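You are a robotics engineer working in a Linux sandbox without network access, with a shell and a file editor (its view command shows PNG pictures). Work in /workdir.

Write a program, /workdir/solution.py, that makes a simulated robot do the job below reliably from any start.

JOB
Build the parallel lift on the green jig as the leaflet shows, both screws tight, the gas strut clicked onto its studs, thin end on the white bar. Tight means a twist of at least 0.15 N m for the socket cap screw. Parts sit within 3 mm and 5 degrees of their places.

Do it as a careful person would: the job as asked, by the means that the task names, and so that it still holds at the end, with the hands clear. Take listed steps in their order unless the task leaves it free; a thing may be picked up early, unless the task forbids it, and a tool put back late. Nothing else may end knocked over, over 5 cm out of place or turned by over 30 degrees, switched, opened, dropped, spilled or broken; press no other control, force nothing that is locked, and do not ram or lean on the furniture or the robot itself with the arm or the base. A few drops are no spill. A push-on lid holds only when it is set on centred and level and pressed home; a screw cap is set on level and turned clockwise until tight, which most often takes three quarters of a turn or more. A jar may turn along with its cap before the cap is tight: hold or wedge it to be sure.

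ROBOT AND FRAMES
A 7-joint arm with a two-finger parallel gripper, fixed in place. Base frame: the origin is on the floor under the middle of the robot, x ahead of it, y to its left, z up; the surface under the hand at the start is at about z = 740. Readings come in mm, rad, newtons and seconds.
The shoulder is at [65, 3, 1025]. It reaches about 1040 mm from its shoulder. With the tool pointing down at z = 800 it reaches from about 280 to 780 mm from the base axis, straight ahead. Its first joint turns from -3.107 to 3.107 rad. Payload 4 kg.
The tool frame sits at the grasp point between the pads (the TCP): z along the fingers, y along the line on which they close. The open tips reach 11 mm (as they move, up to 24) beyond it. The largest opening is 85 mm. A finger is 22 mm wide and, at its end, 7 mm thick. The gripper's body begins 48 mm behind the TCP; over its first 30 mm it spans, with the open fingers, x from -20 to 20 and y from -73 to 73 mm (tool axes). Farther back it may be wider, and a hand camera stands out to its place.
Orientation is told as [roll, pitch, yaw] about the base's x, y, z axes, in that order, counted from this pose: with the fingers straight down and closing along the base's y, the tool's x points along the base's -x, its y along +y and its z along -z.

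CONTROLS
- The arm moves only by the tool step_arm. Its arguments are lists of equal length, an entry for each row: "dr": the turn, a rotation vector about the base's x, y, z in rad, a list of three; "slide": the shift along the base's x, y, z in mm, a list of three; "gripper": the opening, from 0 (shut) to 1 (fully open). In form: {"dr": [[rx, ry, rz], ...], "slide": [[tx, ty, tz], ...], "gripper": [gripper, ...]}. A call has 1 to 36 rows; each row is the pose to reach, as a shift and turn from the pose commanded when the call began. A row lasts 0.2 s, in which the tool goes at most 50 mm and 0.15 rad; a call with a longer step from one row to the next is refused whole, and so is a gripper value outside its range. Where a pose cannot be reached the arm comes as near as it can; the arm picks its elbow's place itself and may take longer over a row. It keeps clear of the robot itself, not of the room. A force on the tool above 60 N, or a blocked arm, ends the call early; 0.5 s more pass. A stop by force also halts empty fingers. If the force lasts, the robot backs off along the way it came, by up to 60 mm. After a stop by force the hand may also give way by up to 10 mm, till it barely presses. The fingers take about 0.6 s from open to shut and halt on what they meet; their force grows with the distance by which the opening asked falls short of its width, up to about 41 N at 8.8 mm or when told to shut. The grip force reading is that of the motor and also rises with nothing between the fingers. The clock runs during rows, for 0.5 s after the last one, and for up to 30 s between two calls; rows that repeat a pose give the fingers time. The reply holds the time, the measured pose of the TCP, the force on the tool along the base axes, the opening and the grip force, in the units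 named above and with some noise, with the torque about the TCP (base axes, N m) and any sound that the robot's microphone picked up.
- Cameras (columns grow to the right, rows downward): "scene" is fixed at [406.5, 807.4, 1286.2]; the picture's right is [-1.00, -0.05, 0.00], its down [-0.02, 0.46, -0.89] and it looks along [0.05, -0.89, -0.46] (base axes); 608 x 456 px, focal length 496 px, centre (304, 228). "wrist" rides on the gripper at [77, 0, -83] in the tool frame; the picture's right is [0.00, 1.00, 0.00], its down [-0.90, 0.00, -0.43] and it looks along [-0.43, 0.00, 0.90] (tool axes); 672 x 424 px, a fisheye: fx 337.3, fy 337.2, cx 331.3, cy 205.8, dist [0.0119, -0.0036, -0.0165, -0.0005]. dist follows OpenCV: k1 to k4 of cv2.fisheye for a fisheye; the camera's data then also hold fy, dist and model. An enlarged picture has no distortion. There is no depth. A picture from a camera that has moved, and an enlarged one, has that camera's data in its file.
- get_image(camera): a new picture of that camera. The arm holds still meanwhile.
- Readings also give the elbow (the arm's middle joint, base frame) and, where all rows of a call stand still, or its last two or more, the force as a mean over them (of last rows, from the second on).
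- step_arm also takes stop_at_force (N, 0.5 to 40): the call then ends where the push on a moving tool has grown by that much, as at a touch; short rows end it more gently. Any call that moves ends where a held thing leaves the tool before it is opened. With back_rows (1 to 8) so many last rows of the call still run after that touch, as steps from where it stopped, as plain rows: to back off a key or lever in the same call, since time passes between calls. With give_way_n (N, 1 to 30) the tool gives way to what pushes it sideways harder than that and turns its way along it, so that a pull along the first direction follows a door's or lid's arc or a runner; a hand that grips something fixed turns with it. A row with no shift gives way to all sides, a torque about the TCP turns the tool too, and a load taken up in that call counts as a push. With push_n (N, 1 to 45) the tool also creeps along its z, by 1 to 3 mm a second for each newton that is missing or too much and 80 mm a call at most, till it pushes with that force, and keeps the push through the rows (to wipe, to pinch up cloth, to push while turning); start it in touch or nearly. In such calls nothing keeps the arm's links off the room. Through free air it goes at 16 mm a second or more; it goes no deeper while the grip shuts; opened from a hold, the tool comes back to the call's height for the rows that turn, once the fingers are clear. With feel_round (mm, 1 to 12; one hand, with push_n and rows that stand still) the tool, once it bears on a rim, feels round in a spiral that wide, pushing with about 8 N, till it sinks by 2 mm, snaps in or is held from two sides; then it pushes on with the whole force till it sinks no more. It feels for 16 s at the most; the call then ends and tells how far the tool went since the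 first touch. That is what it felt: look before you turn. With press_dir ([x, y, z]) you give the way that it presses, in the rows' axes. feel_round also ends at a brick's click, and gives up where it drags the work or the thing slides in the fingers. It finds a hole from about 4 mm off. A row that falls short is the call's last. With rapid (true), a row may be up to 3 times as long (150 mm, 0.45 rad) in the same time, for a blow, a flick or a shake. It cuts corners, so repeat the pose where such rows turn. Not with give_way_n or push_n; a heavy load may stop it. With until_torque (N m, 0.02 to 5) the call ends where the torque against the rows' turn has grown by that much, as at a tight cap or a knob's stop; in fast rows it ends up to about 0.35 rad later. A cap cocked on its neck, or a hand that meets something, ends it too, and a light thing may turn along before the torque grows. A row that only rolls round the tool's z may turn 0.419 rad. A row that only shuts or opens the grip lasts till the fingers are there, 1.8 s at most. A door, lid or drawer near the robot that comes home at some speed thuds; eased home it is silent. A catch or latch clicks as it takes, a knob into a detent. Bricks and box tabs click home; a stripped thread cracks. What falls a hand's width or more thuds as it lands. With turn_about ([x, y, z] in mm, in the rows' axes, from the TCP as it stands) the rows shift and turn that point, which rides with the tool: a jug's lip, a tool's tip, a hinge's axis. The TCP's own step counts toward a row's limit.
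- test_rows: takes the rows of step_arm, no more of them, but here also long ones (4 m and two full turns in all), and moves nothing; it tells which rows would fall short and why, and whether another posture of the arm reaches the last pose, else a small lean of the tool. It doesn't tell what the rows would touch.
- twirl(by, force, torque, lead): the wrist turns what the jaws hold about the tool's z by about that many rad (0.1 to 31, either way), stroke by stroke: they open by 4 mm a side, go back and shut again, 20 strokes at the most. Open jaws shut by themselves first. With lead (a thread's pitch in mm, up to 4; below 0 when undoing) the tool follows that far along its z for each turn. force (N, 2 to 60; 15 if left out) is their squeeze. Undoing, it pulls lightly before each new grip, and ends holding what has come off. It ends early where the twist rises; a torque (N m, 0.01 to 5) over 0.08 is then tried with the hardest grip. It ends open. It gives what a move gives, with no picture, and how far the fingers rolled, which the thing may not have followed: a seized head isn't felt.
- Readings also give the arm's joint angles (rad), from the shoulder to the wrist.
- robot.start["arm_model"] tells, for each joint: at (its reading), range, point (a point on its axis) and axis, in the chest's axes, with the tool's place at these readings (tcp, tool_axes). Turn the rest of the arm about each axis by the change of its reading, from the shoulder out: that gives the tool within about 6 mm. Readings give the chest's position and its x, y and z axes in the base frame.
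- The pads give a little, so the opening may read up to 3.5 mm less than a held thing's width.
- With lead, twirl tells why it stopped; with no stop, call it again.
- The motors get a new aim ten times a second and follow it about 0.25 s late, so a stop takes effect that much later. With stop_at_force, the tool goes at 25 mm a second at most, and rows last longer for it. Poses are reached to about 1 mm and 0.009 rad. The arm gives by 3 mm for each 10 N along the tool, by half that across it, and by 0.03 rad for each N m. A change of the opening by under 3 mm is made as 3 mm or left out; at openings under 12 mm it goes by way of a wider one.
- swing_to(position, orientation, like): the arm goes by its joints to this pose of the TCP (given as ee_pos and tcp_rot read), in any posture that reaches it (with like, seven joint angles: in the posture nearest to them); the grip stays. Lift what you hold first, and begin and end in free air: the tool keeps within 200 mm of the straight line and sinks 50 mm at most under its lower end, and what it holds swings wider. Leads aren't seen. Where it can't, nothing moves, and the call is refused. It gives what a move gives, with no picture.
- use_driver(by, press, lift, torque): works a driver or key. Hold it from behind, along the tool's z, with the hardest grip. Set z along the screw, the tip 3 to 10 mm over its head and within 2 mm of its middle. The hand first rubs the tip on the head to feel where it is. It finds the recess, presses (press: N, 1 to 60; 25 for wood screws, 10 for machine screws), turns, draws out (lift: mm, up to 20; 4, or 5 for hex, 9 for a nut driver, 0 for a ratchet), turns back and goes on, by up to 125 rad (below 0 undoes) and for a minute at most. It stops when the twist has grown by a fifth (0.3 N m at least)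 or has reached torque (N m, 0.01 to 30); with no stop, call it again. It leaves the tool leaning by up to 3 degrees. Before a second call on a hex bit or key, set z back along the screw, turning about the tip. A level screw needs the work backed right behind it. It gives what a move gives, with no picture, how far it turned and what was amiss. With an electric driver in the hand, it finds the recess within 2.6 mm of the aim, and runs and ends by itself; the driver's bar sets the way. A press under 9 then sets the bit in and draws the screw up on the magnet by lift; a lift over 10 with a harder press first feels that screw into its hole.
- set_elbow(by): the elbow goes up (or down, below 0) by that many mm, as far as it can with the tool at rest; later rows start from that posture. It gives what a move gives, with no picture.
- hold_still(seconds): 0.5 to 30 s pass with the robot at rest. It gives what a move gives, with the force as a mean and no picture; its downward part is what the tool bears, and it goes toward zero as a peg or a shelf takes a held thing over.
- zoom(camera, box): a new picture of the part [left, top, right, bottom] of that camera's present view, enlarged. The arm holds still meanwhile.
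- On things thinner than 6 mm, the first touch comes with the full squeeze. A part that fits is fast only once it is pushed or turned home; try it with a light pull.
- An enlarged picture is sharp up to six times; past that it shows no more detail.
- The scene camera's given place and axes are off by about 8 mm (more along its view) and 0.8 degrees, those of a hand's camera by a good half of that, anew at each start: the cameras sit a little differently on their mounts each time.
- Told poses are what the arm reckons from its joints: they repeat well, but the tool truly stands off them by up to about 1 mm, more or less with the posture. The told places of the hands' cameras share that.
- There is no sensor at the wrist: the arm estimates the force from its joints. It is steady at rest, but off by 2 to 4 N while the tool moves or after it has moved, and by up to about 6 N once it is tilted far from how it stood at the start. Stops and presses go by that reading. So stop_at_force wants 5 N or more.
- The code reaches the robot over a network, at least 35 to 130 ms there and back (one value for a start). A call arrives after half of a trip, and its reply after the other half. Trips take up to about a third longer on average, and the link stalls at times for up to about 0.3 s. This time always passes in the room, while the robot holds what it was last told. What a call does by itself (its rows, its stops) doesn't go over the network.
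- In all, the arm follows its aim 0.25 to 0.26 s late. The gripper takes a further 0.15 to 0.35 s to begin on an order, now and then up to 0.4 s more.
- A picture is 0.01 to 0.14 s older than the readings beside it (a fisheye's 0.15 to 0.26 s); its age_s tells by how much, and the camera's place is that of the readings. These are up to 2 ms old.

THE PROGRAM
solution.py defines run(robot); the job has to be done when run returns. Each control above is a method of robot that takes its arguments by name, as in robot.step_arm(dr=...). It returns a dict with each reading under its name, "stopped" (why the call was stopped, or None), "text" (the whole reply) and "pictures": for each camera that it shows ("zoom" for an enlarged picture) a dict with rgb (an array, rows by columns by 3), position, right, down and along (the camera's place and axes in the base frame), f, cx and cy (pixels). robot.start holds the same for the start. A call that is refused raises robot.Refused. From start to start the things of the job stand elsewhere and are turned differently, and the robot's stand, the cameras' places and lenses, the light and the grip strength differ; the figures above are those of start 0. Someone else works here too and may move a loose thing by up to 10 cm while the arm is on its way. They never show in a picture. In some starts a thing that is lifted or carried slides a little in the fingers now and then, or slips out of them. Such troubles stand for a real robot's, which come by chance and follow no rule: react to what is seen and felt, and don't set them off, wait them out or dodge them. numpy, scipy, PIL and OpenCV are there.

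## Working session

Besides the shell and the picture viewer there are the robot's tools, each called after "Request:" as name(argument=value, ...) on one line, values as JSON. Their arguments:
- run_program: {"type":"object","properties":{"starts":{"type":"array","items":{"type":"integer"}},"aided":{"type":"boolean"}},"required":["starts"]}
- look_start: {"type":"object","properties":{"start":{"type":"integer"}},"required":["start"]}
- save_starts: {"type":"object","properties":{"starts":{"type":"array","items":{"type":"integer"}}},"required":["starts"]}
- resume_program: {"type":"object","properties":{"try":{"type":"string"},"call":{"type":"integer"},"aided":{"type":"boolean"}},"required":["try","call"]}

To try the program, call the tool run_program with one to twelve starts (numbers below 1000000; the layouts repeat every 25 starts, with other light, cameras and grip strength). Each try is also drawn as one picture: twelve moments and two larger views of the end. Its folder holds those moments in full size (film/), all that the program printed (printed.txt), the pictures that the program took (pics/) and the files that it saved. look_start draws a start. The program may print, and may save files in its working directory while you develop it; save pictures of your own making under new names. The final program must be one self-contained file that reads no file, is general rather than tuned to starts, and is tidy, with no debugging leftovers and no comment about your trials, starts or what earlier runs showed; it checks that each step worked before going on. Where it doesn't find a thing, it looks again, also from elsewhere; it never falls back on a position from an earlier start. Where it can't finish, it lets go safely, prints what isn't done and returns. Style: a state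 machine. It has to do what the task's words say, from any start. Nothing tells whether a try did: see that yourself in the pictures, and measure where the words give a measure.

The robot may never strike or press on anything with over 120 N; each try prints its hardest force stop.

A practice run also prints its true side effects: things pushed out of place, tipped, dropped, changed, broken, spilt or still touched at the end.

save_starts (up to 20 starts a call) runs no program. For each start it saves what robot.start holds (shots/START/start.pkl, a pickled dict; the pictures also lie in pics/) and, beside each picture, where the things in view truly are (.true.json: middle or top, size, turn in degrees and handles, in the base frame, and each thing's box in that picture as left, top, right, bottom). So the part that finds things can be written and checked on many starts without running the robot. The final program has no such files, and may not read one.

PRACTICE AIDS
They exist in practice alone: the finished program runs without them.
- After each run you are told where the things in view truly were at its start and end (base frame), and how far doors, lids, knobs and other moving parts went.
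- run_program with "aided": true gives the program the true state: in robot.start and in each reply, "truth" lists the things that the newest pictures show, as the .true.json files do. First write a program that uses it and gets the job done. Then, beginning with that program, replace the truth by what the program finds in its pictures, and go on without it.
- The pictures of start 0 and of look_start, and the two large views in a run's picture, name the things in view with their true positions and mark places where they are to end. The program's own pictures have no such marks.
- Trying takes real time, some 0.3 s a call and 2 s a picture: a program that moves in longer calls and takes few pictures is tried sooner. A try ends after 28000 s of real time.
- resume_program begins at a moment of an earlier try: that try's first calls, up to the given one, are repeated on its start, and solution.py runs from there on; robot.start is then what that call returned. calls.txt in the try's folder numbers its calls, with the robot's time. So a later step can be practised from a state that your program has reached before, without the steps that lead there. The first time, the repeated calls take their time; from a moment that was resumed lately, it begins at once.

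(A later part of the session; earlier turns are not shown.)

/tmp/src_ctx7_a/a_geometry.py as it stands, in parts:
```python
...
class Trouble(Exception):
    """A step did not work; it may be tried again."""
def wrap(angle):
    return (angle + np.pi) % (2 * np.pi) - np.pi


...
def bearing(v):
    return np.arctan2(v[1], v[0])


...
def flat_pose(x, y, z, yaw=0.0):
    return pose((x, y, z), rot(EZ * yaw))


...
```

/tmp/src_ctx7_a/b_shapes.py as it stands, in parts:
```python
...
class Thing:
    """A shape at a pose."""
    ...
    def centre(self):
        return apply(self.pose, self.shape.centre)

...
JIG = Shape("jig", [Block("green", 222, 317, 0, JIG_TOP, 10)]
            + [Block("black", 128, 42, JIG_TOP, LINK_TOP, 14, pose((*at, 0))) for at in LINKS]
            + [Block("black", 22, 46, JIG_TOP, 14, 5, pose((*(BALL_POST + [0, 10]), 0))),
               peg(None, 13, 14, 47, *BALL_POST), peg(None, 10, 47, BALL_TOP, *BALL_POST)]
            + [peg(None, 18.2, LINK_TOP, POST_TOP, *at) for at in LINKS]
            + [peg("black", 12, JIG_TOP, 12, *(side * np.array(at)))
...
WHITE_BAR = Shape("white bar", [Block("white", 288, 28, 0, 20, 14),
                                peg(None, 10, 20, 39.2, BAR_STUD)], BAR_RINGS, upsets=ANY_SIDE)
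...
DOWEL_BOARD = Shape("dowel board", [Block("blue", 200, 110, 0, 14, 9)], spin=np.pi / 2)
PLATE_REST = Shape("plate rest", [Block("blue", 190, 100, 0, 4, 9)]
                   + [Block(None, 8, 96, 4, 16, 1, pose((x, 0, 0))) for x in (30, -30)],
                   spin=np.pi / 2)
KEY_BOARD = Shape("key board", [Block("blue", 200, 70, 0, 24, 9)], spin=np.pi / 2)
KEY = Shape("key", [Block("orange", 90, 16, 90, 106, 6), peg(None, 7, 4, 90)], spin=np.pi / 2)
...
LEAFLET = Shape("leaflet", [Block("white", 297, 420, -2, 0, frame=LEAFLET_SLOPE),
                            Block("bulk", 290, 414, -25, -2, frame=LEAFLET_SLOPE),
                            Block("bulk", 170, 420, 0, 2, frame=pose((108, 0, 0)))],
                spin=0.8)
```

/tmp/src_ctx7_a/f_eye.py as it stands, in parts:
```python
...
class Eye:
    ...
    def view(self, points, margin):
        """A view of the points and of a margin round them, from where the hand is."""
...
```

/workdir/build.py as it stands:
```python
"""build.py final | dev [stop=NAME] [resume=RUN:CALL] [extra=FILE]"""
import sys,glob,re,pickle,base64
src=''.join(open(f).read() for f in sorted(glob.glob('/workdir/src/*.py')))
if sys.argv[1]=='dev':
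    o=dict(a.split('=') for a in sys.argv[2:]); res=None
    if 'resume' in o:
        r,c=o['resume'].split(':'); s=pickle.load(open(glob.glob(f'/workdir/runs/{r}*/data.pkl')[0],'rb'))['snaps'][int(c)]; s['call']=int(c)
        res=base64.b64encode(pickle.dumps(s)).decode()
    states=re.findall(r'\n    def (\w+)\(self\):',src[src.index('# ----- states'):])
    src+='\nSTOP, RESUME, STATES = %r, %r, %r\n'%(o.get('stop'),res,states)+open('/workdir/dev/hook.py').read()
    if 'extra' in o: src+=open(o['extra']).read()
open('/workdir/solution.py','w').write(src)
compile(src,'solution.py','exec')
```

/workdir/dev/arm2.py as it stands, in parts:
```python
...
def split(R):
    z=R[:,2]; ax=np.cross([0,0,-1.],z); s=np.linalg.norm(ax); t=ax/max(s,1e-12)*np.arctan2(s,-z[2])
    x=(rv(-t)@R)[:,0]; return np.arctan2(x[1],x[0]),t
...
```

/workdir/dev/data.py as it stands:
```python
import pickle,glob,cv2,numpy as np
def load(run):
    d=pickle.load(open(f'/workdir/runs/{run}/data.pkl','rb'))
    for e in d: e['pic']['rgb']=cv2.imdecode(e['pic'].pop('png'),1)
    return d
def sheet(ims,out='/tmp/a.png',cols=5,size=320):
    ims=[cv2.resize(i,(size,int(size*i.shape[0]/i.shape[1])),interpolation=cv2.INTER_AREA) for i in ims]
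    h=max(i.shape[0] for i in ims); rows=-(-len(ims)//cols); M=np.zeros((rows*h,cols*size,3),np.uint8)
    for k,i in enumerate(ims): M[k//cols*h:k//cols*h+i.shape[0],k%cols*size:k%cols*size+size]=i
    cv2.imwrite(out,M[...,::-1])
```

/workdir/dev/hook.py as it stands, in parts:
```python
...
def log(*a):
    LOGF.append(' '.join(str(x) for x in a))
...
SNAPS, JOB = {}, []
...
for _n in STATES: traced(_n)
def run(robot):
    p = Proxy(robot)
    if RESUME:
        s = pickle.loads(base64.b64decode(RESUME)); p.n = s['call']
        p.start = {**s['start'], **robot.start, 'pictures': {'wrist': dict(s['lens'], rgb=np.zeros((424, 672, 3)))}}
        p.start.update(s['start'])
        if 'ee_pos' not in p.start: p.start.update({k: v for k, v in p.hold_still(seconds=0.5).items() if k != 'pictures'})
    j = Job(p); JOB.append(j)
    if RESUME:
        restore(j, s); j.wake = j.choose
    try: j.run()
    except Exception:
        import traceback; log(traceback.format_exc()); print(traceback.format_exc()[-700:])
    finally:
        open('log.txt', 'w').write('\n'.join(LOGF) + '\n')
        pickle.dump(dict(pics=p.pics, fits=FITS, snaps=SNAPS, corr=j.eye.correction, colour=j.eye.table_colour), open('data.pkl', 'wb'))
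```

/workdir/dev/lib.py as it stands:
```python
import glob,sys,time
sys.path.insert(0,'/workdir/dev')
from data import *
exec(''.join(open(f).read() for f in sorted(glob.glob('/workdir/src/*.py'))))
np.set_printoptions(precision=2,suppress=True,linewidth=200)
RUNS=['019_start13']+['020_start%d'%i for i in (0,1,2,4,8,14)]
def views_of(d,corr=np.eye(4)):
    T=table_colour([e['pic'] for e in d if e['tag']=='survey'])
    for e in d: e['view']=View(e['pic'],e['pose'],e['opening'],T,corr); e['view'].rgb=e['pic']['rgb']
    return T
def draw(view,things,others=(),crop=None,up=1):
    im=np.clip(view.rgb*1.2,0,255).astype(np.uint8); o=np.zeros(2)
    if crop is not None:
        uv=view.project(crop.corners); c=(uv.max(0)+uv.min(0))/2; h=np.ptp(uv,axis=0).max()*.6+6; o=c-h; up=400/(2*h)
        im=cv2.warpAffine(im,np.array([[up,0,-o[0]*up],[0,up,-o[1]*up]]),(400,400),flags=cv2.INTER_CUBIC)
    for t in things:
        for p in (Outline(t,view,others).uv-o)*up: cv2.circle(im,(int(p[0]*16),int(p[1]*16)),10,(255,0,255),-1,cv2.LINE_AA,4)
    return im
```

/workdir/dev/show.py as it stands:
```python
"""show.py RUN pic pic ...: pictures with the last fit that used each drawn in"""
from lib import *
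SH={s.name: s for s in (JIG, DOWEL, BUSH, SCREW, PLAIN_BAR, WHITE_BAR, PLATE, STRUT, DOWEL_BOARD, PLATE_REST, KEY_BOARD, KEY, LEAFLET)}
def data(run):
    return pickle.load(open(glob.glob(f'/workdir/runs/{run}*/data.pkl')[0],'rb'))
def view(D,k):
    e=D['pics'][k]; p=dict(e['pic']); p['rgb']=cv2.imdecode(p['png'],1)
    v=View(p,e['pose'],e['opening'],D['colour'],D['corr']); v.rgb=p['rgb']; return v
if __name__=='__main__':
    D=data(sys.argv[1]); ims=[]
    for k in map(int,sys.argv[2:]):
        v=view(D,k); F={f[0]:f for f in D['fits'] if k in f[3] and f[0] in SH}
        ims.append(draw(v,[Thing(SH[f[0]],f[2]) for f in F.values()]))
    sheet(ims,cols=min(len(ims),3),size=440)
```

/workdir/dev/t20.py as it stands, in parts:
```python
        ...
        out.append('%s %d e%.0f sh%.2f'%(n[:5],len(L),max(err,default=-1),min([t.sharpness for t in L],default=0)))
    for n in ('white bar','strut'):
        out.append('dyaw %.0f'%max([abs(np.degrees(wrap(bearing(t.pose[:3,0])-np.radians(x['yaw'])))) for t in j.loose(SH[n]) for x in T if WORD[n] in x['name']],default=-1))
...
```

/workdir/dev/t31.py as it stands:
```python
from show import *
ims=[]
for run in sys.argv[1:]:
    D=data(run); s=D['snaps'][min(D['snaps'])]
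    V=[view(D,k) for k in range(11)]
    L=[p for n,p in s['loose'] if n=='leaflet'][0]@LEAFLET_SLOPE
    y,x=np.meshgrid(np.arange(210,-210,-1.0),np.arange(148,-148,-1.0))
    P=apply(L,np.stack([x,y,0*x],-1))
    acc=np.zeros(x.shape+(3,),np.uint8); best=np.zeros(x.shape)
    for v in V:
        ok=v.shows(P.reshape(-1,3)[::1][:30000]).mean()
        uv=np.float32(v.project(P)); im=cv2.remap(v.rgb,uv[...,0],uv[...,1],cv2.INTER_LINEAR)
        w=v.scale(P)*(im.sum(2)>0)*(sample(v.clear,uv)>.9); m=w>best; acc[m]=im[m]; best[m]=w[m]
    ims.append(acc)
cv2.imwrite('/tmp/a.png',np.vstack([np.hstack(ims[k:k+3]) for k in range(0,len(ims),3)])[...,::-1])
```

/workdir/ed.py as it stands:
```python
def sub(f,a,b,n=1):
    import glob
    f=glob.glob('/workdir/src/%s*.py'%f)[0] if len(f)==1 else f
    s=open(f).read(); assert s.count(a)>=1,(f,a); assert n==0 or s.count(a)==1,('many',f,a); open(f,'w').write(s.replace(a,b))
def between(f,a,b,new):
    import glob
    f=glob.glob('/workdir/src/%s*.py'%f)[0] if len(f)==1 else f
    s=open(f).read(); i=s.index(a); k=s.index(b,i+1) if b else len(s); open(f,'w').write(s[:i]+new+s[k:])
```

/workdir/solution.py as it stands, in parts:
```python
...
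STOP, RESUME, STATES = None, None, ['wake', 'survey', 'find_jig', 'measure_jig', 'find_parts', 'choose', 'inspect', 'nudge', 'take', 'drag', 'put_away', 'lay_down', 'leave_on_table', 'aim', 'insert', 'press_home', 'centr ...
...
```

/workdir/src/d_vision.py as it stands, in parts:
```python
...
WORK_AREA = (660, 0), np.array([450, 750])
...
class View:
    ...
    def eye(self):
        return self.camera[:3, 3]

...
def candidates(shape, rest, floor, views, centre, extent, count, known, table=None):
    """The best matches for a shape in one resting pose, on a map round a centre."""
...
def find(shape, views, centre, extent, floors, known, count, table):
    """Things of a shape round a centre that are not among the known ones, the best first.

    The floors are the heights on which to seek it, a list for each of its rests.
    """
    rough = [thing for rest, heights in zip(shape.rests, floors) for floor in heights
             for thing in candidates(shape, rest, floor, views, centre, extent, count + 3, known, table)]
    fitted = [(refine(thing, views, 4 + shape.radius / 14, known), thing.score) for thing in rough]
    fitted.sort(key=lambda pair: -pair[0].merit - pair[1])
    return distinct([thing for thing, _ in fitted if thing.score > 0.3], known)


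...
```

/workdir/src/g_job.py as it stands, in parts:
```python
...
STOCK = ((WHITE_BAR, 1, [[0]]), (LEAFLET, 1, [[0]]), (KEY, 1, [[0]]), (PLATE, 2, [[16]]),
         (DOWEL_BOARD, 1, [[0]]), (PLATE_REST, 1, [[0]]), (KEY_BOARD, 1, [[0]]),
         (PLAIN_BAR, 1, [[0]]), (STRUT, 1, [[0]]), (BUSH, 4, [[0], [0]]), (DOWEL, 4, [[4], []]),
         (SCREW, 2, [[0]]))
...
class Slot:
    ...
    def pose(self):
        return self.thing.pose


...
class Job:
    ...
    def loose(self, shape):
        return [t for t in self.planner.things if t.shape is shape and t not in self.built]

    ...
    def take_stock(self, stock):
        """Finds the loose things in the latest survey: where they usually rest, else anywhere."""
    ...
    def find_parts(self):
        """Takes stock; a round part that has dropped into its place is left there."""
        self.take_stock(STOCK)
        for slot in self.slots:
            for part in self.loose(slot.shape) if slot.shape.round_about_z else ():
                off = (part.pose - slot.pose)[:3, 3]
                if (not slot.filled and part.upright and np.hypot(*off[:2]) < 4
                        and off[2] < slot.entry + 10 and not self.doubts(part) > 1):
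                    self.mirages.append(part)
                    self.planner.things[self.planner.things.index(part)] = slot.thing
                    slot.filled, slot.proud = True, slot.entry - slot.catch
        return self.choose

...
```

View /tmp/a.png

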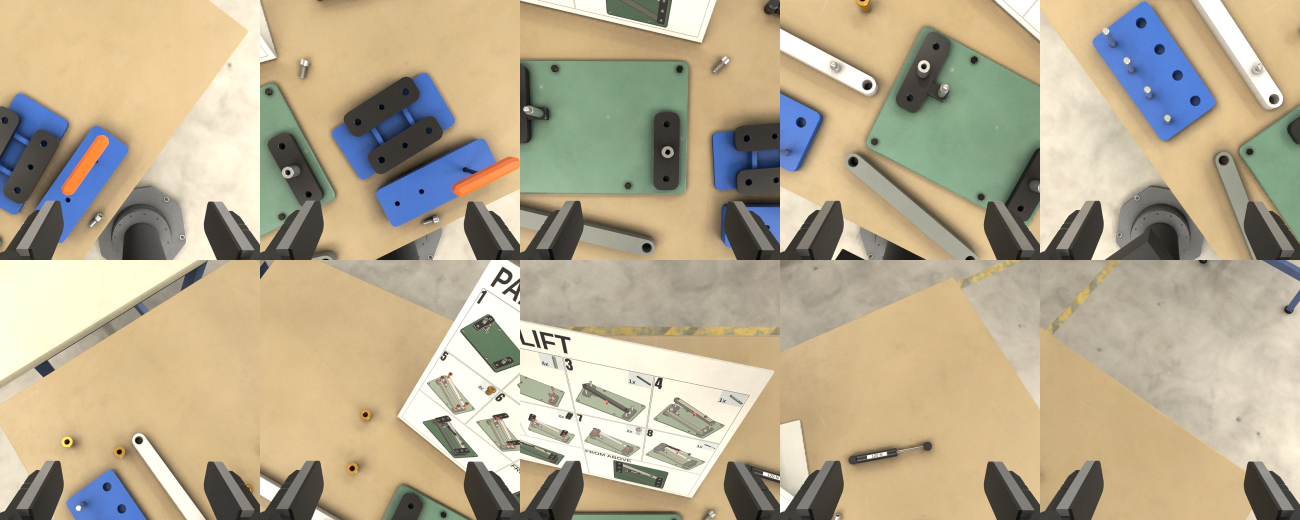

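```bash
cd /workdir/dev; cat > t34.py <<'EOF'
from t23 import *
import lib
for f in sorted(sum((glob.glob('/workdir/runs/%s*/data.pkl'%a) for a in sys.argv[1:]),[])):
    run=f.split('/')[-2]; D=pickle.load(open(f,'rb')); 
    if not D['snaps']: continue
    s=D['snaps'][min(D['snaps'])]
    V=[view(D,k) for k in range(10) if D['pics'][k]['call']<=D['pics'][0]['call']+19]
    T=[t for e in D['pics'][:11] for t in e['truth'] if 'leaflet' in t['name']][0]
    known=[Thing(JIG,s['jig'])]+[Thing(WHITE_BAR,p) for n,p in s['loose'] if n=='white bar']
    rough=candidates(LEAFLET,np.eye(4),s['floor'],V,*WORK_AREA,30,known,s['table'])
    good=[(k,round(float(t.score),2)) for k,t in enumerate(rough) if abs(t.centre[0]-T['centre'][0])<30 and abs(t.centre[1]-T['centre'][1])<140]
    bad=[round(float(t.score),2) for k,t in enumerate(rough) if k not in dict(good)]
    print(run,len(rough),good[:3],bad[:5],flush=True)
EOF
(python t34.py 028 030 035 > /tmp/o1.txt 2>&1 &  python t34.py 033 037 034_start19 > /tmp/o2.txt 2>&1; wait); cat /tmp/o1.txt /tmp/o2.txt; cat t24.py
```

```text
028_start1 13 [(0, 0.4), (1, 0.34)] [0.32, 0.3, 0.3, 0.28, 0.28]
028_start2 9 [(0, 0.38), (1, 0.31)] [0.29, 0.28, 0.25, 0.25, 0.24]
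028_start3 11 [(0, 0.4), (1, 0.34)] [0.3, 0.28, 0.28, 0.27, 0.26]
028_start4 6 [(0, 0.42), (1, 0.34)] [0.26, 0.25, 0.23, 0.21]
028_start5 6 [(0, 0.36), (1, 0.3)] [0.29, 0.29, 0.27, 0.27]
028_start8 14 [(0, 0.42), (1, 0.35), (2, 0.32)] [0.31, 0.3, 0.28, 0.28, 0.24]
030_start10 13 [(0, 0.36), (1, 0.31)] [0.31, 0.29, 0.28, 0.26, 0.24]
030_start11 9 [(0, 0.38), (1, 0.34)] [0.3, 0.3, 0.29, 0.28, 0.22]
030_start12 12 [(0, 0.4), (1, 0.34)] [0.29, 0.27, 0.27, 0.27, 0.27]
030_start6 8 [(0, 0.38), (1, 0.31)] [0.29, 0.29, 0.29, 0.25, 0.25]
030_start7 5 [(0, 0.39), (1, 0.33)] [0.28, 0.24, 0.22]
030_start9 11 [(0, 0.34), (4, 0.28)] [0.29, 0.28, 0.28, 0.27, 0.27]
035_start26 10 [(0, 0.4), (1, 0.33)] [0.3, 0.28, 0.28, 0.28, 0.26]
035_start28 10 [(0, 0.38), (1, 0.32)] [0.3, 0.28, 0.28, 0.27, 0.26]
035_start31 10 [(0, 0.41), (1, 0.33), (2, 0.31)] [0.29, 0.29, 0.28, 0.25, 0.25]
035_start33 9 [(0, 0.41), (1, 0.34)] [0.3, 0.3, 0.28, 0.24, 0.24]
035_start37 12 [(0, 0.41), (1, 0.36)] [0.29, 0.27, 0.27, 0.27, 0.26]
035_start41 10 [(0, 0.41), (1, 0.35)] [0.29, 0.27, 0.27, 0.27, 0.27]
033_start13 9 [(1, 0.29), (5, 0.24)] [0.37, 0.28, 0.26, 0.26, 0.24]
033_start14 10 [(0, 0.39), (1, 0.33), (9, 0.25)] [0.31, 0.31, 0.3, 0.28, 0.27]
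033_start15 12 [(0, 0.38), (1, 0.3), (9, 0.23)] [0.29, 0.29, 0.29, 0.29, 0.24]
033_start16 10 [(0, 0.39), (1, 0.32), (2, 0.31)] [0.29, 0.28, 0.26, 0.26, 0.25]
033_start17 18 [(0, 0.36), (2, 0.3)] [0.3, 0.3, 0.3, 0.28, 0.28]
033_start18 9 [(0, 0.43), (1, 0.36), (2, 0.35)] [0.29, 0.29, 0.27, 0.26, 0.26]
034_start19 7 [(0, 0.39), (1, 0.34), (2, 0.32)] [0.28, 0.28, 0.25, 0.23]
037_start25 8 [(0, 0.38), (1, 0.33)] [0.3, 0.3, 0.28, 0.28, 0.26]
037_start34 10 [(0, 0.35), (3, 0.29)] [0.29, 0.29, 0.28, 0.28, 0.28]
037_start35 16 [(0, 0.33), (2, 0.29)] [0.31, 0.28, 0.28, 0.26, 0.24]
037_start38 14 [(4, 0.28), (7, 0.23), (13, 0.2)] [0.35, 0.35, 0.34, 0.28, 0.27]
037_start39 8 [(0, 0.37), (1, 0.32), (7, 0.23)] [0.31, 0.3, 0.28, 0.28, 0.26]
037_start44 6 [(0, 0.39), (1, 0.34)] [0.28, 0.27, 0.25, 0.23]
"""t24.py RUN[:pic] ... : take_stock on every survey after the first, against the truth"""
from t23 import *
import re
WORD={'dowel':'pivot dowel','bush':'flanged bush','screw':'cap screw','plate':'lift side plate','strut':'strut','plain bar':'plain','white bar':'studded'}
def surveys(run):
    L=open(f'/workdir/runs/{run}/log.txt').read().split('\n'); out=[]; cur=None; pos=None; held=None
    for l in L:
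        m=re.search(r'pos \[(.*?)\]',l)
        if m: pos=np.array(m[1].split(),float)
        if l.startswith('== recover') or l.startswith('== leave_on'): held=pos
        if l.startswith('== survey'): cur=[]; name=' '.join(l.split()[2:-3])
        elif l.startswith('== ') and cur is not None:
            if name and l.startswith('== find_parts'): out.append((name,cur,held,int(l.split()[-1])))
            cur=None
        elif cur is not None and ' zoom pic' in l: cur.append(int(l.split('pic')[1]))
    return out
if __name__=='__main__':
  for a in sys.argv[1:]:
    r,*only=a.split(':')
    for d in sorted(glob.glob(f'/workdir/runs/{r}*')):
      run=d.split('/')[-1]; seen=set(); D=data(run); import t23; t23._D.clear(); t23._D[run]=D
      for name,pics,held,call in surveys(run):
        if only and str(pics[0]) not in only: continue
        truth={(t['name'],tuple(t['centre']),t['tilt']) for k in pics for t in D['pics'][k]['truth']}
        nxt=[c for c in D['snaps'] if c>=call]
        if not nxt: continue
        j,_=job(run,min(nxt)); shape=next(s.shape for s in j.slots if s.name==name)
        T=[(np.array(c),t) for n,c,t in truth if WORD[shape.name] in n and all(np.linalg.norm(b.centre-c)>4 for b in j.built if b.shape is shape)]
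        key=tuple(sorted(tuple(c) for c,t in T))
        if key in seen and not only: continue
        seen.add(key)
        j.shots=[(dict(e['pic'],rgb=cv2.imdecode(e['pic']['png'],1)),e['pose'],e['opening']) for e in (D['pics'][k] for k in pics)]
        j.last_held_at=held; t0=time.time(); j.take_stock(STOCK); F=j.loose(shape)
        print(run,name,'pic',pics[0],'%.0f s'%(time.time()-t0),flush=True)
        for c,t in T:
            f=min(F,key=lambda f:np.linalg.norm((f.centre-c)*[1,1,.4]),default=None)
            if f is None or np.linalg.norm((f.centre-c)[:2])>12: print('    MISSED',c,t); continue
            F.remove(f)
            if np.linalg.norm(f.centre-c)>3 or f.askew: print('    ',c,t,'->',sh(f))
        for f in F: print('    GHOST',sh(f))
```

```bash
cd /workdir; python - <<'EOF'
from ed import *
sub('d','''    rough = [thing for rest, heights in zip(shape.rests, floors) for floor in heights
             for thing in candidates(shape, rest, floor, views, centre, extent, count + 3, known, table)]
''','''    count += 9 if shape is LEAFLET else 3
    rough = [thing for rest, heights in zip(shape.rests, floors) for floor in heights
             for thing in candidates(shape, rest, floor, views, centre, extent, count, known, table)]
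''')
sub('g','''        self.take_stock(STOCK)
        for slot in self.slots:
''','''        self.take_stock(STOCK)
        if self.surveys == 1 and any(len(self.loose(shape)) < count for shape, count, _ in STOCK):
            raise Trouble("not all things have been seen")
        for slot in self.slots:
''')
EOF
cd dev; python - <<'EOF'
s=open('t20.py').read()
s=s.replace("    for n in ('white bar','strut'):","    out.append('leaflet %s fix %s'%([round(np.linalg.norm(t.centre-x['centre'])) for t in j.loose(LEAFLET) for x in T if 'leaflet' in x['name']][:1],[len(j.loose(x)) for x in (KEY,KEY_BOARD,PLATE_REST,DOWEL_BOARD)]))\n    out.append('%.0fs'%(time.time()-t0))\n    for n in ('white bar','strut'):").replace("    j.take_stock(STOCK);","    t0=time.time(); j.take_stock(STOCK);")
open('t20.py','w').write(s)
EOF
(python t20.py 028 030 > /tmp/o1.txt 2>&1 &  python t20.py 033 037 035_start41 034_start19 > /tmp/o2.txt 2>&1; wait); cat /tmp/o1.txt /tmp/o2.txt | sed 's/dowel 4.*| leaflet/leaflet/'; python t31.py 028_start1 028_start2 028_start3 030_start10 030_start11 033_start15 033_start17 033_start13 037_start44
```

```text
028_start1 leaflet [5] fix [1, 1, 1, 1] | 28s | dyaw 0 | dyaw 0
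028_start2 leaflet [5] fix [1, 1, 1, 1] | 31s | dyaw 0 | dyaw 1
028_start3 leaflet [5] fix [1, 1, 1, 1] | 32s | dyaw 0 | dyaw 0
028_start4 leaflet [5] fix [1, 1, 1, 1] | 28s | dyaw 0 | dyaw 1
028_start5 leaflet [5] fix [1, 1, 1, 1] | 32s | dyaw 0 | dyaw 1
028_start8 leaflet [5] fix [1, 1, 1, 1] | 28s | dyaw 0 | dyaw 0
030_start10 leaflet [6] fix [1, 1, 1, 1] | 33s | dyaw 0 | dyaw 0
030_start11 leaflet [6] fix [1, 1, 1, 1] | 31s | dyaw 0 | dyaw 0
030_start12 leaflet [6] fix [1, 1, 1, 1] | 33s | dyaw 0 | dyaw 0
030_start6 leaflet [6] fix [1, 1, 1, 1] | 27s | dyaw 0 | dyaw 0
030_start7 leaflet [6] fix [1, 1, 1, 1] | 25s | dyaw 0 | dyaw 0
030_start9 leaflet [5] fix [1, 1, 1, 1] | 29s | dyaw 0 | dyaw 0
033_start13 leaflet [5] fix [1, 1, 1, 1] | 28s | dyaw 0 | dyaw 0
033_start14 leaflet [5] fix [1, 1, 1, 1] | 30s | dyaw 0 | dyaw 0
033_start15 leaflet [5] fix [1, 1, 1, 1] | 33s | dyaw 0 | dyaw 0
033_start16 leaflet [6] fix [1, 1, 1, 1] | 30s | dyaw 0 | dyaw 1
033_start17 leaflet [5] fix [1, 1, 1, 1] | 34s | dyaw 0 | dyaw 0
033_start18 leaflet [6] fix [1, 1, 1, 1] | 28s | dyaw 0 | dyaw 0
034_start19 leaflet [5] fix [1, 1, 1, 1] | 31s | dyaw 0 | dyaw 0
035_start41 leaflet [5] fix [1, 1, 1, 1] | 28s | dyaw 0 | dyaw 0
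037_start25 leaflet [6] fix [1, 1, 1, 1] | 32s | dyaw 0 | dyaw 1
037_start34 leaflet [5] fix [1, 1, 1, 1] | 30s | dyaw 0 | dyaw 0
037_start35 leaflet [5] fix [1, 1, 1, 1] | 27s | dyaw 0 | dyaw 0
037_start38 leaflet [5] fix [1, 1, 1, 1] | 24s | dyaw 0 | dyaw 0
037_start39 leaflet [5] fix [1, 1, 1, 1] | 20s | dyaw 0 | dyaw 0
037_start44 leaflet [6] fix [1, 1, 1, 1] | 20s | dyaw 0 | dyaw 0
```

View /tmp/a.png

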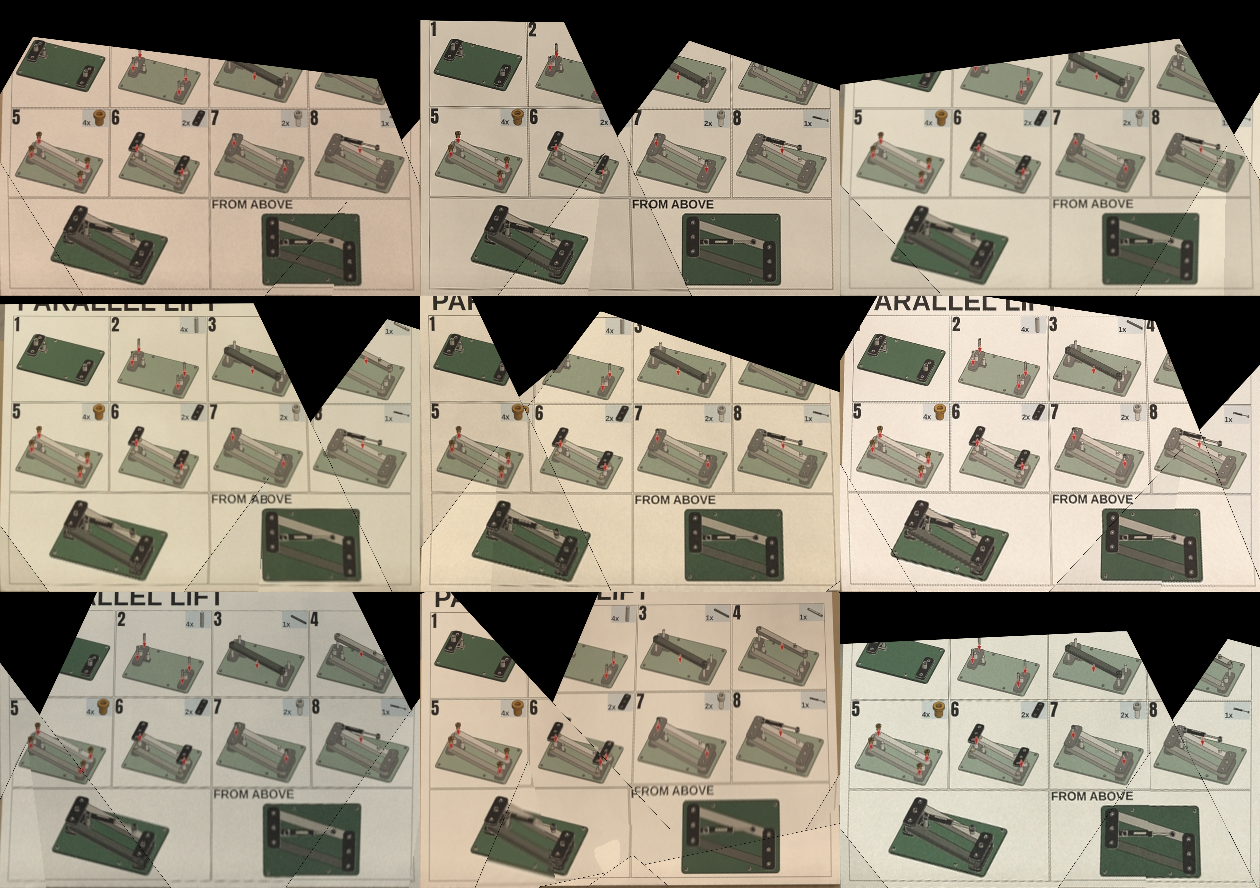

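```bash
cd /workdir; cat dev/drop.py; cat dev/drops.py; cat lg.sh
```

```text
# drops parts in mid-carry (practice only)
DROP = dict(dice=None, done=set(), plan=None, load=None)
def meddle(p, name, kw):
    j = JOB[0] if JOB else None
    if not j or name != 'step_arm' or not j.load: return
    if DROP['dice'] is None: DROP['dice'] = np.random.default_rng(int(abs(j.jig.pose[0, 3]) * 1000) % 100000)
    dice = DROP['dice']
    if DROP['load'] is not j.load:
        DROP['load'] = j.load
        p_drop = {'dowel': 0.08, 'bush': 0.15, 'screw': 0.4, 'plate': 0.45, 'strut': 0.8}.get(j.load.shape.name, 0.25)
        goal = apply(j.move.target.at, j.load.shape.centre)
        DROP['plan'] = None
        if j.slot.name not in DROP['done'] and j.move.final and dice.random() < p_drop:
            DROP['plan'] = dice.uniform(10, min(230, np.linalg.norm((goal - j.hand.place)[:2]))), goal
    if DROP['plan'] and len(kw['slide']) > 5:
        within, goal = DROP['plan']
        near = np.flatnonzero(np.linalg.norm((j.hand.place + np.array(kw['slide']) - goal)[:, :2], axis=1) < within + 30)
        if len(near):
            k = min(near[0], len(kw['slide']) - 3)
            for key in ('slide', 'dr'): kw[key] = kw[key][:k + 3] + kw[key][k + 2:k + 3] * 3
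            kw['gripper'] = kw['gripper'][:k] + [(j.move.grasp.width + 8) / 85] * 4 + [0.0] * 2
            DROP['plan'] = None; DROP['done'].add(j.slot.name)
            log('   DROPPED', j.slot.name, 'near', j.hand.place + kw['slide'][k + 1], 'pic', len(p.pics))
MEDDLE.append(meddle)
import sys,re,glob,pickle,numpy as np
WORD={'dowel':'dowel','bush':'flanged bush','screw':'cap screw','plate':'lift side plate','strut':'strut','plain':'plain','white':'studded'}
def cases(runs):
  for f in sorted(sum((glob.glob('/workdir/runs/%s*/log.txt'%a) for a in runs),[])):
    D=pickle.load(open(f.replace('log.txt','data.pkl'),'rb')); L=open(f).read().split('\n'); run=f.split('/')[-2]
    for i,l in enumerate(L):
        m=re.search(r'DROPPED (.*) near \[(.*)\] pic (\d+)',l)
        if not m: continue
        k=int(m[3]); at=np.array(m[2].split(),float); w=WORD[m[1].split()[0]]
        before={tuple(t['centre']) for e in D['pics'][:k] for t in e['truth'] if w in t['name']}
        new={(tuple(t['centre']),t['tilt']) for e in D['pics'][k:k+10] for t in e['truth'] if w in t['name'] and min(np.linalg.norm(np.subtract(t['centre'],b)) for b in before)>3}
        ev=[]
        for x in L[i+1:]:
            if 'DROPPED' in x: break
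            if x.startswith('== choose') and not x.startswith('== choose '+m[1]): break
            if x.startswith('!!'): ev.append('!'+x.split()[1])
            if x.startswith('== lay_down'): ev.append('lay')
            if x.startswith('== insert'): ev.append('ins')
        yield run,m[1],k,at,new,ev,D
if __name__=='__main__':
    for run,name,k,at,new,ev,D in cases(sys.argv[1:]):
        jig=D['snaps'][min(D['snaps'])]['jig'][:3,3]
        print(run,name,'pic',k,'at',(at-jig).round(),'->',[((np.array(c)-jig).round().tolist(),t) for c,t in new],' '.join(ev[1:]))
#!/bin/bash
# lg.sh RUN [from-regex] [to-regex] : log without plain moves ; ALL=1 keeps them
f=$(ls -d /workdir/runs/$1*/log.txt | head -1)
awk -v a="${2:-.}" -v b="${3:-NEVERMATCH}" '!on && $0~a {on=1} on && $0~b {exit} on' $f | if [ -n "$ALL" ]; then grep -v " zoom "; else grep -v " zoom \| step_arm n[0-9]* .* j2 [-0-9.]* *$"; fi | cut -c1-${W:-170}
```

```bash
cd /workdir; cat > dev/reverse.py <<'EOF'
# makes the program believe the white bar reversed until it has been set in once (practice only)
_match = match_stud
def match_stud(thing, views):
    thing = _match(thing, views)
    j = JOB[0]
    if thing.shape is WHITE_BAR and j.slot and j.slot.shape is WHITE_BAR and j.slot.let_go_at is None and j.slot.picks == 0 and j.jig.pose[0, 3] > 560:
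        thing.pose = thing.pose @ flat_pose(0, 0, 0, np.pi); log('   FORCED REVERSED')
    return thing
EOF
python - <<'EOF'
from ed import *
sub('/workdir/dev/hook.py','''    try: j.run()
''','''    try:
        j.run()
        if j.slots and not STOP: verdict(j, p)
''')
sub('/workdir/dev/hook.py','''def run(robot):
''','''def verdict(j, p):
    T = p.r.get_image(camera='wrist').get('truth') or []
    if not T: return
    words = {'dowel': 'pivot dowel', 'bush': 'flanged bush', 'screw': 'cap screw', 'plate': 'lift side plate', 'strut': 'strut', 'plain bar': 'plain', 'white bar': 'studded'}
    out = []
    for s in j.slots:
        t = min([t for t in T if words[s.shape.name] in t['name']], key=lambda t: np.linalg.norm(t['centre'] - s.thing.centre), default=None)
        if not t: out.append(s.name + ' unseen'); continue
        off = t['centre'] - s.thing.centre; yaw = np.degrees(wrap(np.radians(t['yaw']) - bearing(s.pose[:3, 0])))
        if s.shape.spin < 3: yaw = (yaw + 90) % 180 - 90
        if s.shape.round_about_z: yaw = 0
        log('VERDICT', s.name, off, 'yaw %.0f tilt %s' % (yaw, t['tilt']))
        if np.abs(off).max() > 2.5 or abs(yaw) > 3 or t['tilt'] > 3: out.append('%s off %s yaw %.0f tilt %s' % (s.name, off.round(), yaw, t['tilt']))
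    print('VERDICT', out or 'all in place')
def run(robot):
''')
EOF
python - <<'EOF'
import pickle,glob
for n in (3,11,15,13,2,7,16,17,18,12,6):
    try:
        f=glob.glob('/workdir/runs/0[23]*_start%d/data.pkl'%n)[-1]; D=pickle.load(open(f,'rb')); print(n,D['snaps'][min(D['snaps'])]['jig'][:2,3].round())
    except Exception as e: print(n,e)
EOF
python build.py dev extra=dev/reverse.py
```

```text
3 [645. -50.]
11 [ 595. -300.]
15 [595.   1.]
13 [495. 101.]
2 [ 595. -151.]
7 [ 645. -249.]
16 [ 644. -151.]
17 [545. -50.]
18 [ 695. -100.]
12 [ 645. -150.]
6 [ 645. -150.]
```

Request:
run_program(starts=[53,61,65,63,42,27], aided=true)

```text
start 53: the program ran to its end; ended at 2184 s after 1156 calls; force stops 0; side effects: none; picture: runs/038_start53/film.png
truly, at the start (base frame, mm): ground pivot dowel middle [511.0, 357.0, 769.0], turned -87.0 degrees; flanged bush middle [422.0, 180.0, 753.0], turned 136.0 degrees; ground pivot dowel middle [514.0, 307.0, 769.0], turned -87.0 degrees; flanged bush middle [522.0, 134.0, 753.0], turned 34.0 degrees; ground pivot dowel middle [517.0, 257.0, 769.0], turned -87.0 degrees; flanged bush middle [590.0, 146.0, 753.0], turned -64.0 degrees; ground pivot dowel middle [519.0, 207.0, 769.0], turned -87.0 degrees; flanged bush middle [605.0, 467.0, 753.0], turned -165.0 degrees; plain lift bar middle [457.0, -124.0, 750.0], turned 105.0 degrees; studded lift bar middle [725.0, 302.0, 760.0], turned -104.0 degrees; lift side plate middle [596.0, -369.0, 760.0], turned 25.0 degrees; lift side plate middle [662.0, -338.0, 760.0], turned 25.0 degrees; socket cap screw middle [424.0, -340.0, 745.0], turned -82.0 degrees; socket cap screw middle [758.0, -249.0, 745.0], turned 106.0 degrees; short gas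 strut middle [815.0, -387.0, 749.0], turned -100.0 degrees; t-handle hex key middle [485.0, -435.0, 795.0], turned -90.0 degrees
truly, at the end (base frame, mm): ground pivot dowel middle [638.0, 74.0, 773.0], turned -131.0 degrees; ground pivot dowel middle [652.0, -175.0, 773.0], turned -154.0 degrees; ground pivot dowel middle [562.0, -174.0, 773.0], turned -146.0 degrees; ground pivot dowel middle [728.0, 74.0, 773.0], turned -109.0 degrees; plain lift bar middle [600.0, -50.0, 770.0], turned -107.0 degrees; studded lift bar middle [690.0, -50.0, 780.0], turned -107.0 degrees; lift side plate middle [683.0, 74.0, 790.0], turned 90.0 degrees; lift side plate middle [607.0, -174.0, 790.0], turned 90.0 degrees; socket cap screw middle [607.0, -174.0, 788.0], turned -50.0 degrees; socket cap screw middle [683.0, 74.0, 788.0], turned 82.0 degrees; short gas strut middle [668.0, -45.0, 800.0], turned -90.0 degrees; pin and bush board middle [543.0, 282.0, 747.0], turned -87.0 degrees
insert: the arm did not get where it was sent (stopped in row 8: the held thing left the tool; the commanded pose is now the measured one)
take: the bush has been moved
aim: the arm did not get where it was sent (stopped in row 15: the held thing left the tool; the commanded pose is now the measured one)
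aim: the arm did not get where it was sent (stopped in row 5: the held thing left the tool; the commanded pose is now the measured one)
The lift is built.
VERDICT ['plate 1 off [-1.  0.  1.] yaw -90 tilt 0', 'plate 2 off [-0.  1.  1.] yaw -90 tilt 0']

start 61: the program ran to its end; ended at 1694 s after 969 calls; force stops 0; side effects: none; picture: runs/038_start61/film.png
truly, at the start (base frame, mm): ground pivot dowel middle [448.0, 118.0, 769.0], turned -90.0 degrees; flanged bush middle [453.0, -116.0, 753.0], turned -164.0 degrees; ground pivot dowel middle [448.0, 68.0, 769.0], turned -90.0 degrees; flanged bush middle [435.0, 165.0, 753.0], turned 44.0 degrees; ground pivot dowel middle [448.0, 18.0, 769.0], turned -90.0 degrees; flanged bush middle [603.0, 149.0, 753.0], turned -120.0 degrees; ground pivot dowel middle [448.0, -32.0, 769.0], turned -90.0 degrees; flanged bush middle [376.0, -227.0, 753.0], turned 66.0 degrees; plain lift bar middle [433.0, -294.0, 750.0], turned -86.0 degrees; studded lift bar middle [734.0, 67.0, 760.0], turned -64.0 degrees; lift side plate middle [534.0, -646.0, 760.0], turned 9.0 degrees; lift side plate middle [605.0, -635.0, 760.0], turned 9.0 degrees; socket cap screw middle [518.0, -500.0, 745.0], turned 134.0 degrees; socket cap screw middle [447.0, -484.0, 745.0], turned -61.0 degrees; short gas strut middle [798.0, -578.0, 749.0], turned -168.0 degrees; t-handle hex key middle [431.0, -681.0, 795.0], turned -80.0 degrees
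truly, at the end (base frame, mm): ground pivot dowel middle [602.0, -424.0, 773.0], turned -157.0 degrees; ground pivot dowel middle [512.0, -424.0, 773.0], turned -135.0 degrees; ground pivot dowel middle [678.0, -176.0, 773.0], turned -112.0 degrees; ground pivot dowel middle [588.0, -176.0, 773.0], turned -112.0 degrees; plain lift bar middle [550.0, -300.0, 770.0], turned -107.0 degrees; studded lift bar middle [640.0, -300.0, 780.0], turned -107.0 degrees; lift side plate middle [633.0, -176.0, 790.0], turned 90.0 degrees; lift side plate middle [557.0, -424.0, 790.0], turned 90.0 degrees; socket cap screw middle [557.0, -424.0, 788.0], turned -162.0 degrees; socket cap screw middle [633.0, -176.0, 788.0], turned 90.0 degrees; short gas strut middle [618.0, -295.0, 800.0], turned -90.0 degrees; pin and bush board middle [476.0, 42.0, 747.0], turned -90.0 degrees
aim: the arm did not get where it was sent (stopped in row 5: the held thing left the tool; the commanded pose is now the measured one)
take: the white bar has been moved
The lift is built.
VERDICT ['plate 1 off [0. 0. 1.] yaw 90 tilt 0', 'plate 2 off [0. 1. 1.] yaw 90 tilt 0']

start 65: the program ran to its end; ended at 1856 s after 1026 calls; force stops 2, the hardest at 60 N; side effects: none; picture: runs/038_start65/film.png
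truly, at the start (base frame, mm): ground pivot dowel middle [456.0, 443.0, 769.0], turned -95.0 degrees; flanged bush middle [494.0, 222.0, 753.0], turned -156.0 degrees; ground pivot dowel middle [452.0, 393.0, 769.0], turned -95.0 degrees; flanged bush middle [666.0, 229.0, 753.0], turned -40.0 degrees; ground pivot dowel middle [448.0, 344.0, 769.0], turned -95.0 degrees; flanged bush middle [379.0, 315.0, 753.0], turned -107.0 degrees; ground pivot dowel middle [444.0, 294.0, 769.0], turned -95.0 degrees; flanged bush middle [610.0, 209.0, 753.0], turned 8.0 degrees; plain lift bar middle [416.0, 21.0, 750.0], turned -102.0 degrees; studded lift bar middle [652.0, 417.0, 760.0], turned 67.0 degrees; lift side plate middle [539.0, -300.0, 760.0], turned 0.0 degrees; lift side plate middle [611.0, -300.0, 760.0], turned 0.0 degrees; socket cap screw middle [833.0, -306.0, 745.0], turned 35.0 degrees; socket cap screw middle [484.0, -222.0, 745.0], turned 135.0 degrees; short gas strut middle [687.0, -294.0, 749.0], turned -84.0 degrees
truly, at the end (base frame, mm): ground pivot dowel middle [588.0, 124.0, 773.0], turned -118.0 degrees; ground pivot dowel middle [678.0, 125.0, 773.0], turned -118.0 degrees; ground pivot dowel middle [602.0, -124.0, 773.0], turned -164.0 degrees; ground pivot dowel middle [512.0, -125.0, 773.0], turned -162.0 degrees; plain lift bar middle [549.0, 0.0, 770.0], turned -107.0 degrees; studded lift bar middle [639.0, 0.0, 780.0], turned -107.0 degrees; lift side plate middle [632.0, 124.0, 790.0], turned 90.0 degrees; lift side plate middle [557.0, -125.0, 790.0], turned 90.0 degrees; socket cap screw middle [557.0, -124.0, 788.0], turned 84.0 degrees; socket cap screw middle [633.0, 124.0, 788.0], turned -144.0 degrees; short gas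 strut middle [618.0, 5.0, 800.0], turned -90.0 degrees; side plate rest middle [575.0, -300.0, 748.0], turned -90.0 degrees
tighten: the screw 2 is not home (3.9 mm off its height)
inspect: the screw is not where it was seen
take: the screw has been moved
The lift is built.
VERDICT ['plate 1 off [-0. -1.  1.] yaw 90 tilt 0', 'plate 2 off [ 0. -1.  1.] yaw 90 tilt 0']

start 63: the program ran to its end; ended at 1649 s after 900 calls; force stops 0; side effects: none; picture: runs/038_start63/film.png
truly, at the start (base frame, mm): ground pivot dowel middle [314.0, 517.0, 769.0], turned -90.0 degrees; flanged bush middle [355.0, 635.0, 753.0], turned 121.0 degrees; ground pivot dowel middle [314.0, 467.0, 769.0], turned -90.0 degrees; flanged bush middle [694.0, 388.0, 753.0], turned -30.0 degrees; ground pivot dowel middle [315.0, 417.0, 769.0], turned -90.0 degrees; flanged bush middle [429.0, 559.0, 753.0], turned 102.0 degrees; ground pivot dowel middle [315.0, 367.0, 769.0], turned -90.0 degrees; flanged bush middle [587.0, 358.0, 753.0], turned 124.0 degrees; plain lift bar middle [323.0, 134.0, 750.0], turned -103.0 degrees; studded lift bar middle [475.0, 425.0, 760.0], turned -90.0 degrees; lift side plate middle [411.0, -205.0, 760.0], turned 5.0 degrees; lift side plate middle [483.0, -199.0, 760.0], turned 5.0 degrees; socket cap screw middle [600.0, -113.0, 745.0], turned -165.0 degrees; socket cap screw middle [272.0, -186.0, 745.0], turned 142.0 degrees; short gas strut middle [671.0, -266.0, 749.0], turned -106.0 degrees; pin and bush board middle [343.0, 442.0, 747.0], turned -90.0 degrees
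truly, at the end (base frame, mm): ground pivot dowel middle [578.0, 224.0, 773.0], turned -134.0 degrees; ground pivot dowel middle [488.0, 224.0, 773.0], turned -134.0 degrees; ground pivot dowel middle [502.0, -25.0, 773.0], turned -157.0 degrees; ground pivot dowel middle [412.0, -24.0, 773.0], turned 146.0 degrees; plain lift bar middle [450.0, 100.0, 770.0], turned -107.0 degrees; studded lift bar middle [540.0, 100.0, 780.0], turned -107.0 degrees; lift side plate middle [533.0, 224.0, 790.0], turned 90.0 degrees; lift side plate middle [457.0, -24.0, 790.0], turned 90.0 degrees; socket cap screw middle [533.0, 224.0, 788.0], turned 120.0 degrees; socket cap screw middle [457.0, -24.0, 788.0], turned 146.0 degrees; short gas strut middle [518.0, 105.0, 800.0], turned -90.0 degrees; lift leaflet middle [775.0, 104.0, 873.0], turned -102.0 degrees; side plate rest middle [447.0, -202.0, 748.0], turned -85.0 degrees; t-handle hex key middle [331.0, -275.0, 795.0], turned -90.0 degrees
aim: the arm did not get where it was sent (stopped in row 6: the held thing left the tool; the commanded pose is now the measured one)
inspect: the bush is not where it was seen
The lift is built.
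VERDICT ['dowel 4 off [-0.  1.  0.] yaw 0 tilt 179', 'plate 1 off [-0.  0.  1.] yaw 90 tilt 0', 'plate 2 off [-0.  1.  1.] yaw 90 tilt 0']

start 42: the program ran to its end; ended at 1473 s after 811 calls; force stops 0; side effects: none; picture: runs/038_start42/film.png
truly, at the start (base frame, mm): ground pivot dowel middle [387.0, 370.0, 769.0], turned -90.0 degrees; flanged bush middle [362.0, 82.0, 753.0], turned -93.0 degrees; ground pivot dowel middle [387.0, 320.0, 769.0], turned -90.0 degrees; flanged bush middle [623.0, 164.0, 753.0], turned 36.0 degrees; ground pivot dowel middle [387.0, 270.0, 769.0], turned -90.0 degrees; flanged bush middle [337.0, 281.0, 753.0], turned -163.0 degrees; ground pivot dowel middle [387.0, 220.0, 769.0], turned -90.0 degrees; flanged bush middle [335.0, 368.0, 753.0], turned 92.0 degrees; plain lift bar middle [372.0, -111.0, 750.0], turned -85.0 degrees; studded lift bar middle [620.0, 332.0, 760.0], turned 123.0 degrees; lift side plate middle [465.0, -377.0, 760.0], turned 2.0 degrees; lift side plate middle [537.0, -374.0, 760.0], turned 2.0 degrees; socket cap screw middle [696.0, -159.0, 745.0], turned 10.0 degrees; socket cap screw middle [491.0, -235.0, 745.0], turned 173.0 degrees; short gas strut middle [714.0, -390.0, 749.0], turned -80.0 degrees; t-handle hex key middle [387.0, -439.0, 795.0], turned -89.0 degrees
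truly, at the end (base frame, mm): ground pivot dowel middle [538.0, 74.0, 773.0], turned -135.0 degrees; ground pivot dowel middle [628.0, 74.0, 773.0], turned -135.0 degrees; ground pivot dowel middle [552.0, -175.0, 773.0], turned -157.0 degrees; ground pivot dowel middle [462.0, -175.0, 773.0], turned -158.0 degrees; plain lift bar middle [500.0, -50.0, 770.0], turned 73.0 degrees; studded lift bar middle [590.0, -50.0, 780.0], turned -107.0 degrees; lift side plate middle [506.0, -175.0, 790.0], turned 90.0 degrees; lift side plate middle [583.0, 74.0, 790.0], turned 91.0 degrees; socket cap screw middle [583.0, 74.0, 788.0], turned 97.0 degrees; socket cap screw middle [507.0, -174.0, 788.0], turned 34.0 degrees; short gas strut middle [568.0, -45.0, 800.0], turned -90.0 degrees; lift leaflet middle [843.0, 14.0, 873.0], turned -92.0 degrees; side plate rest middle [501.0, -375.0, 748.0], turned -88.0 degrees
The lift is built.
VERDICT ['plate 1 off [ 0. -0.  1.] yaw -89 tilt 0', 'plate 2 off [-1. -0.  1.] yaw 90 tilt 0']

start 27: the program ran to its end; ended at 1758 s after 996 calls; force stops 0; side effects: none; picture: runs/038_start27/film.png
truly, at the start (base frame, mm): ground pivot dowel middle [487.0, 249.0, 769.0], turned -60.0 degrees; flanged bush middle [401.0, 364.0, 753.0], turned -65.0 degrees; ground pivot dowel middle [512.0, 205.0, 769.0], turned -60.0 degrees; flanged bush middle [634.0, 364.0, 753.0], turned 135.0 degrees; ground pivot dowel middle [537.0, 162.0, 769.0], turned -60.0 degrees; flanged bush middle [465.0, -75.0, 753.0], turned 179.0 degrees; ground pivot dowel middle [561.0, 119.0, 769.0], turned -60.0 degrees; flanged bush middle [367.0, 246.0, 753.0], turned -124.0 degrees; plain lift bar middle [407.0, -212.0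, 750.0], turned -91.0 degrees; studded lift bar middle [519.0, 39.0, 760.0], turned -177.0 degrees; lift side plate middle [537.0, -423.0, 760.0], turned -22.0 degrees; lift side plate middle [604.0, -450.0, 760.0], turned -22.0 degrees; socket cap screw middle [398.0, -423.0, 745.0], turned 143.0 degrees; socket cap screw middle [371.0, -512.0, 745.0], turned -38.0 degrees; short gas strut middle [724.0, -481.0, 749.0], turned -59.0 degrees; pin and bush board middle [549.0, 198.0, 747.0], turned -60.0 degrees
truly, at the end (base frame, mm): ground pivot dowel middle [512.0, -274.0, 773.0], turned 101.0 degrees; ground pivot dowel middle [678.0, -25.0, 773.0], turned -78.0 degrees; ground pivot dowel middle [588.0, -26.0, 773.0], turned -82.0 degrees; ground pivot dowel middle [602.0, -274.0, 773.0], turned -106.0 degrees; plain lift bar middle [550.0, -150.0, 770.0], turned -107.0 degrees; studded lift bar middle [639.0, -150.0, 780.0], turned -107.0 degrees; lift side plate middle [633.0, -26.0, 790.0], turned 90.0 degrees; lift side plate middle [556.0, -274.0, 790.0], turned 90.0 degrees; socket cap screw middle [557.0, -274.0, 788.0], turned -168.0 degrees; socket cap screw middle [633.0, -26.0, 788.0], turned 110.0 degrees; short gas strut middle [618.0, -145.0, 800.0], turned -90.0 degrees; pin and bush board middle [548.0, 198.0, 747.0], turned -60.0 degrees
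aim: the arm did not get where it was sent (stopped in row 17: the held thing left the tool; the commanded pose is now the measured one)
aim: the arm did not get where it was sent (stopped in row 30: the held thing left the tool; the commanded pose is now the measured one)
aim: the arm did not get where it was sent (stopped in row 3: the held thing left the tool; the commanded pose is now the measured one)
The lift is built.
VERDICT ['plate 1 off [1. 0. 1.] yaw 90 tilt 0', 'plate 2 off [-0.  0.  1.] yaw 90 tilt 0']
```

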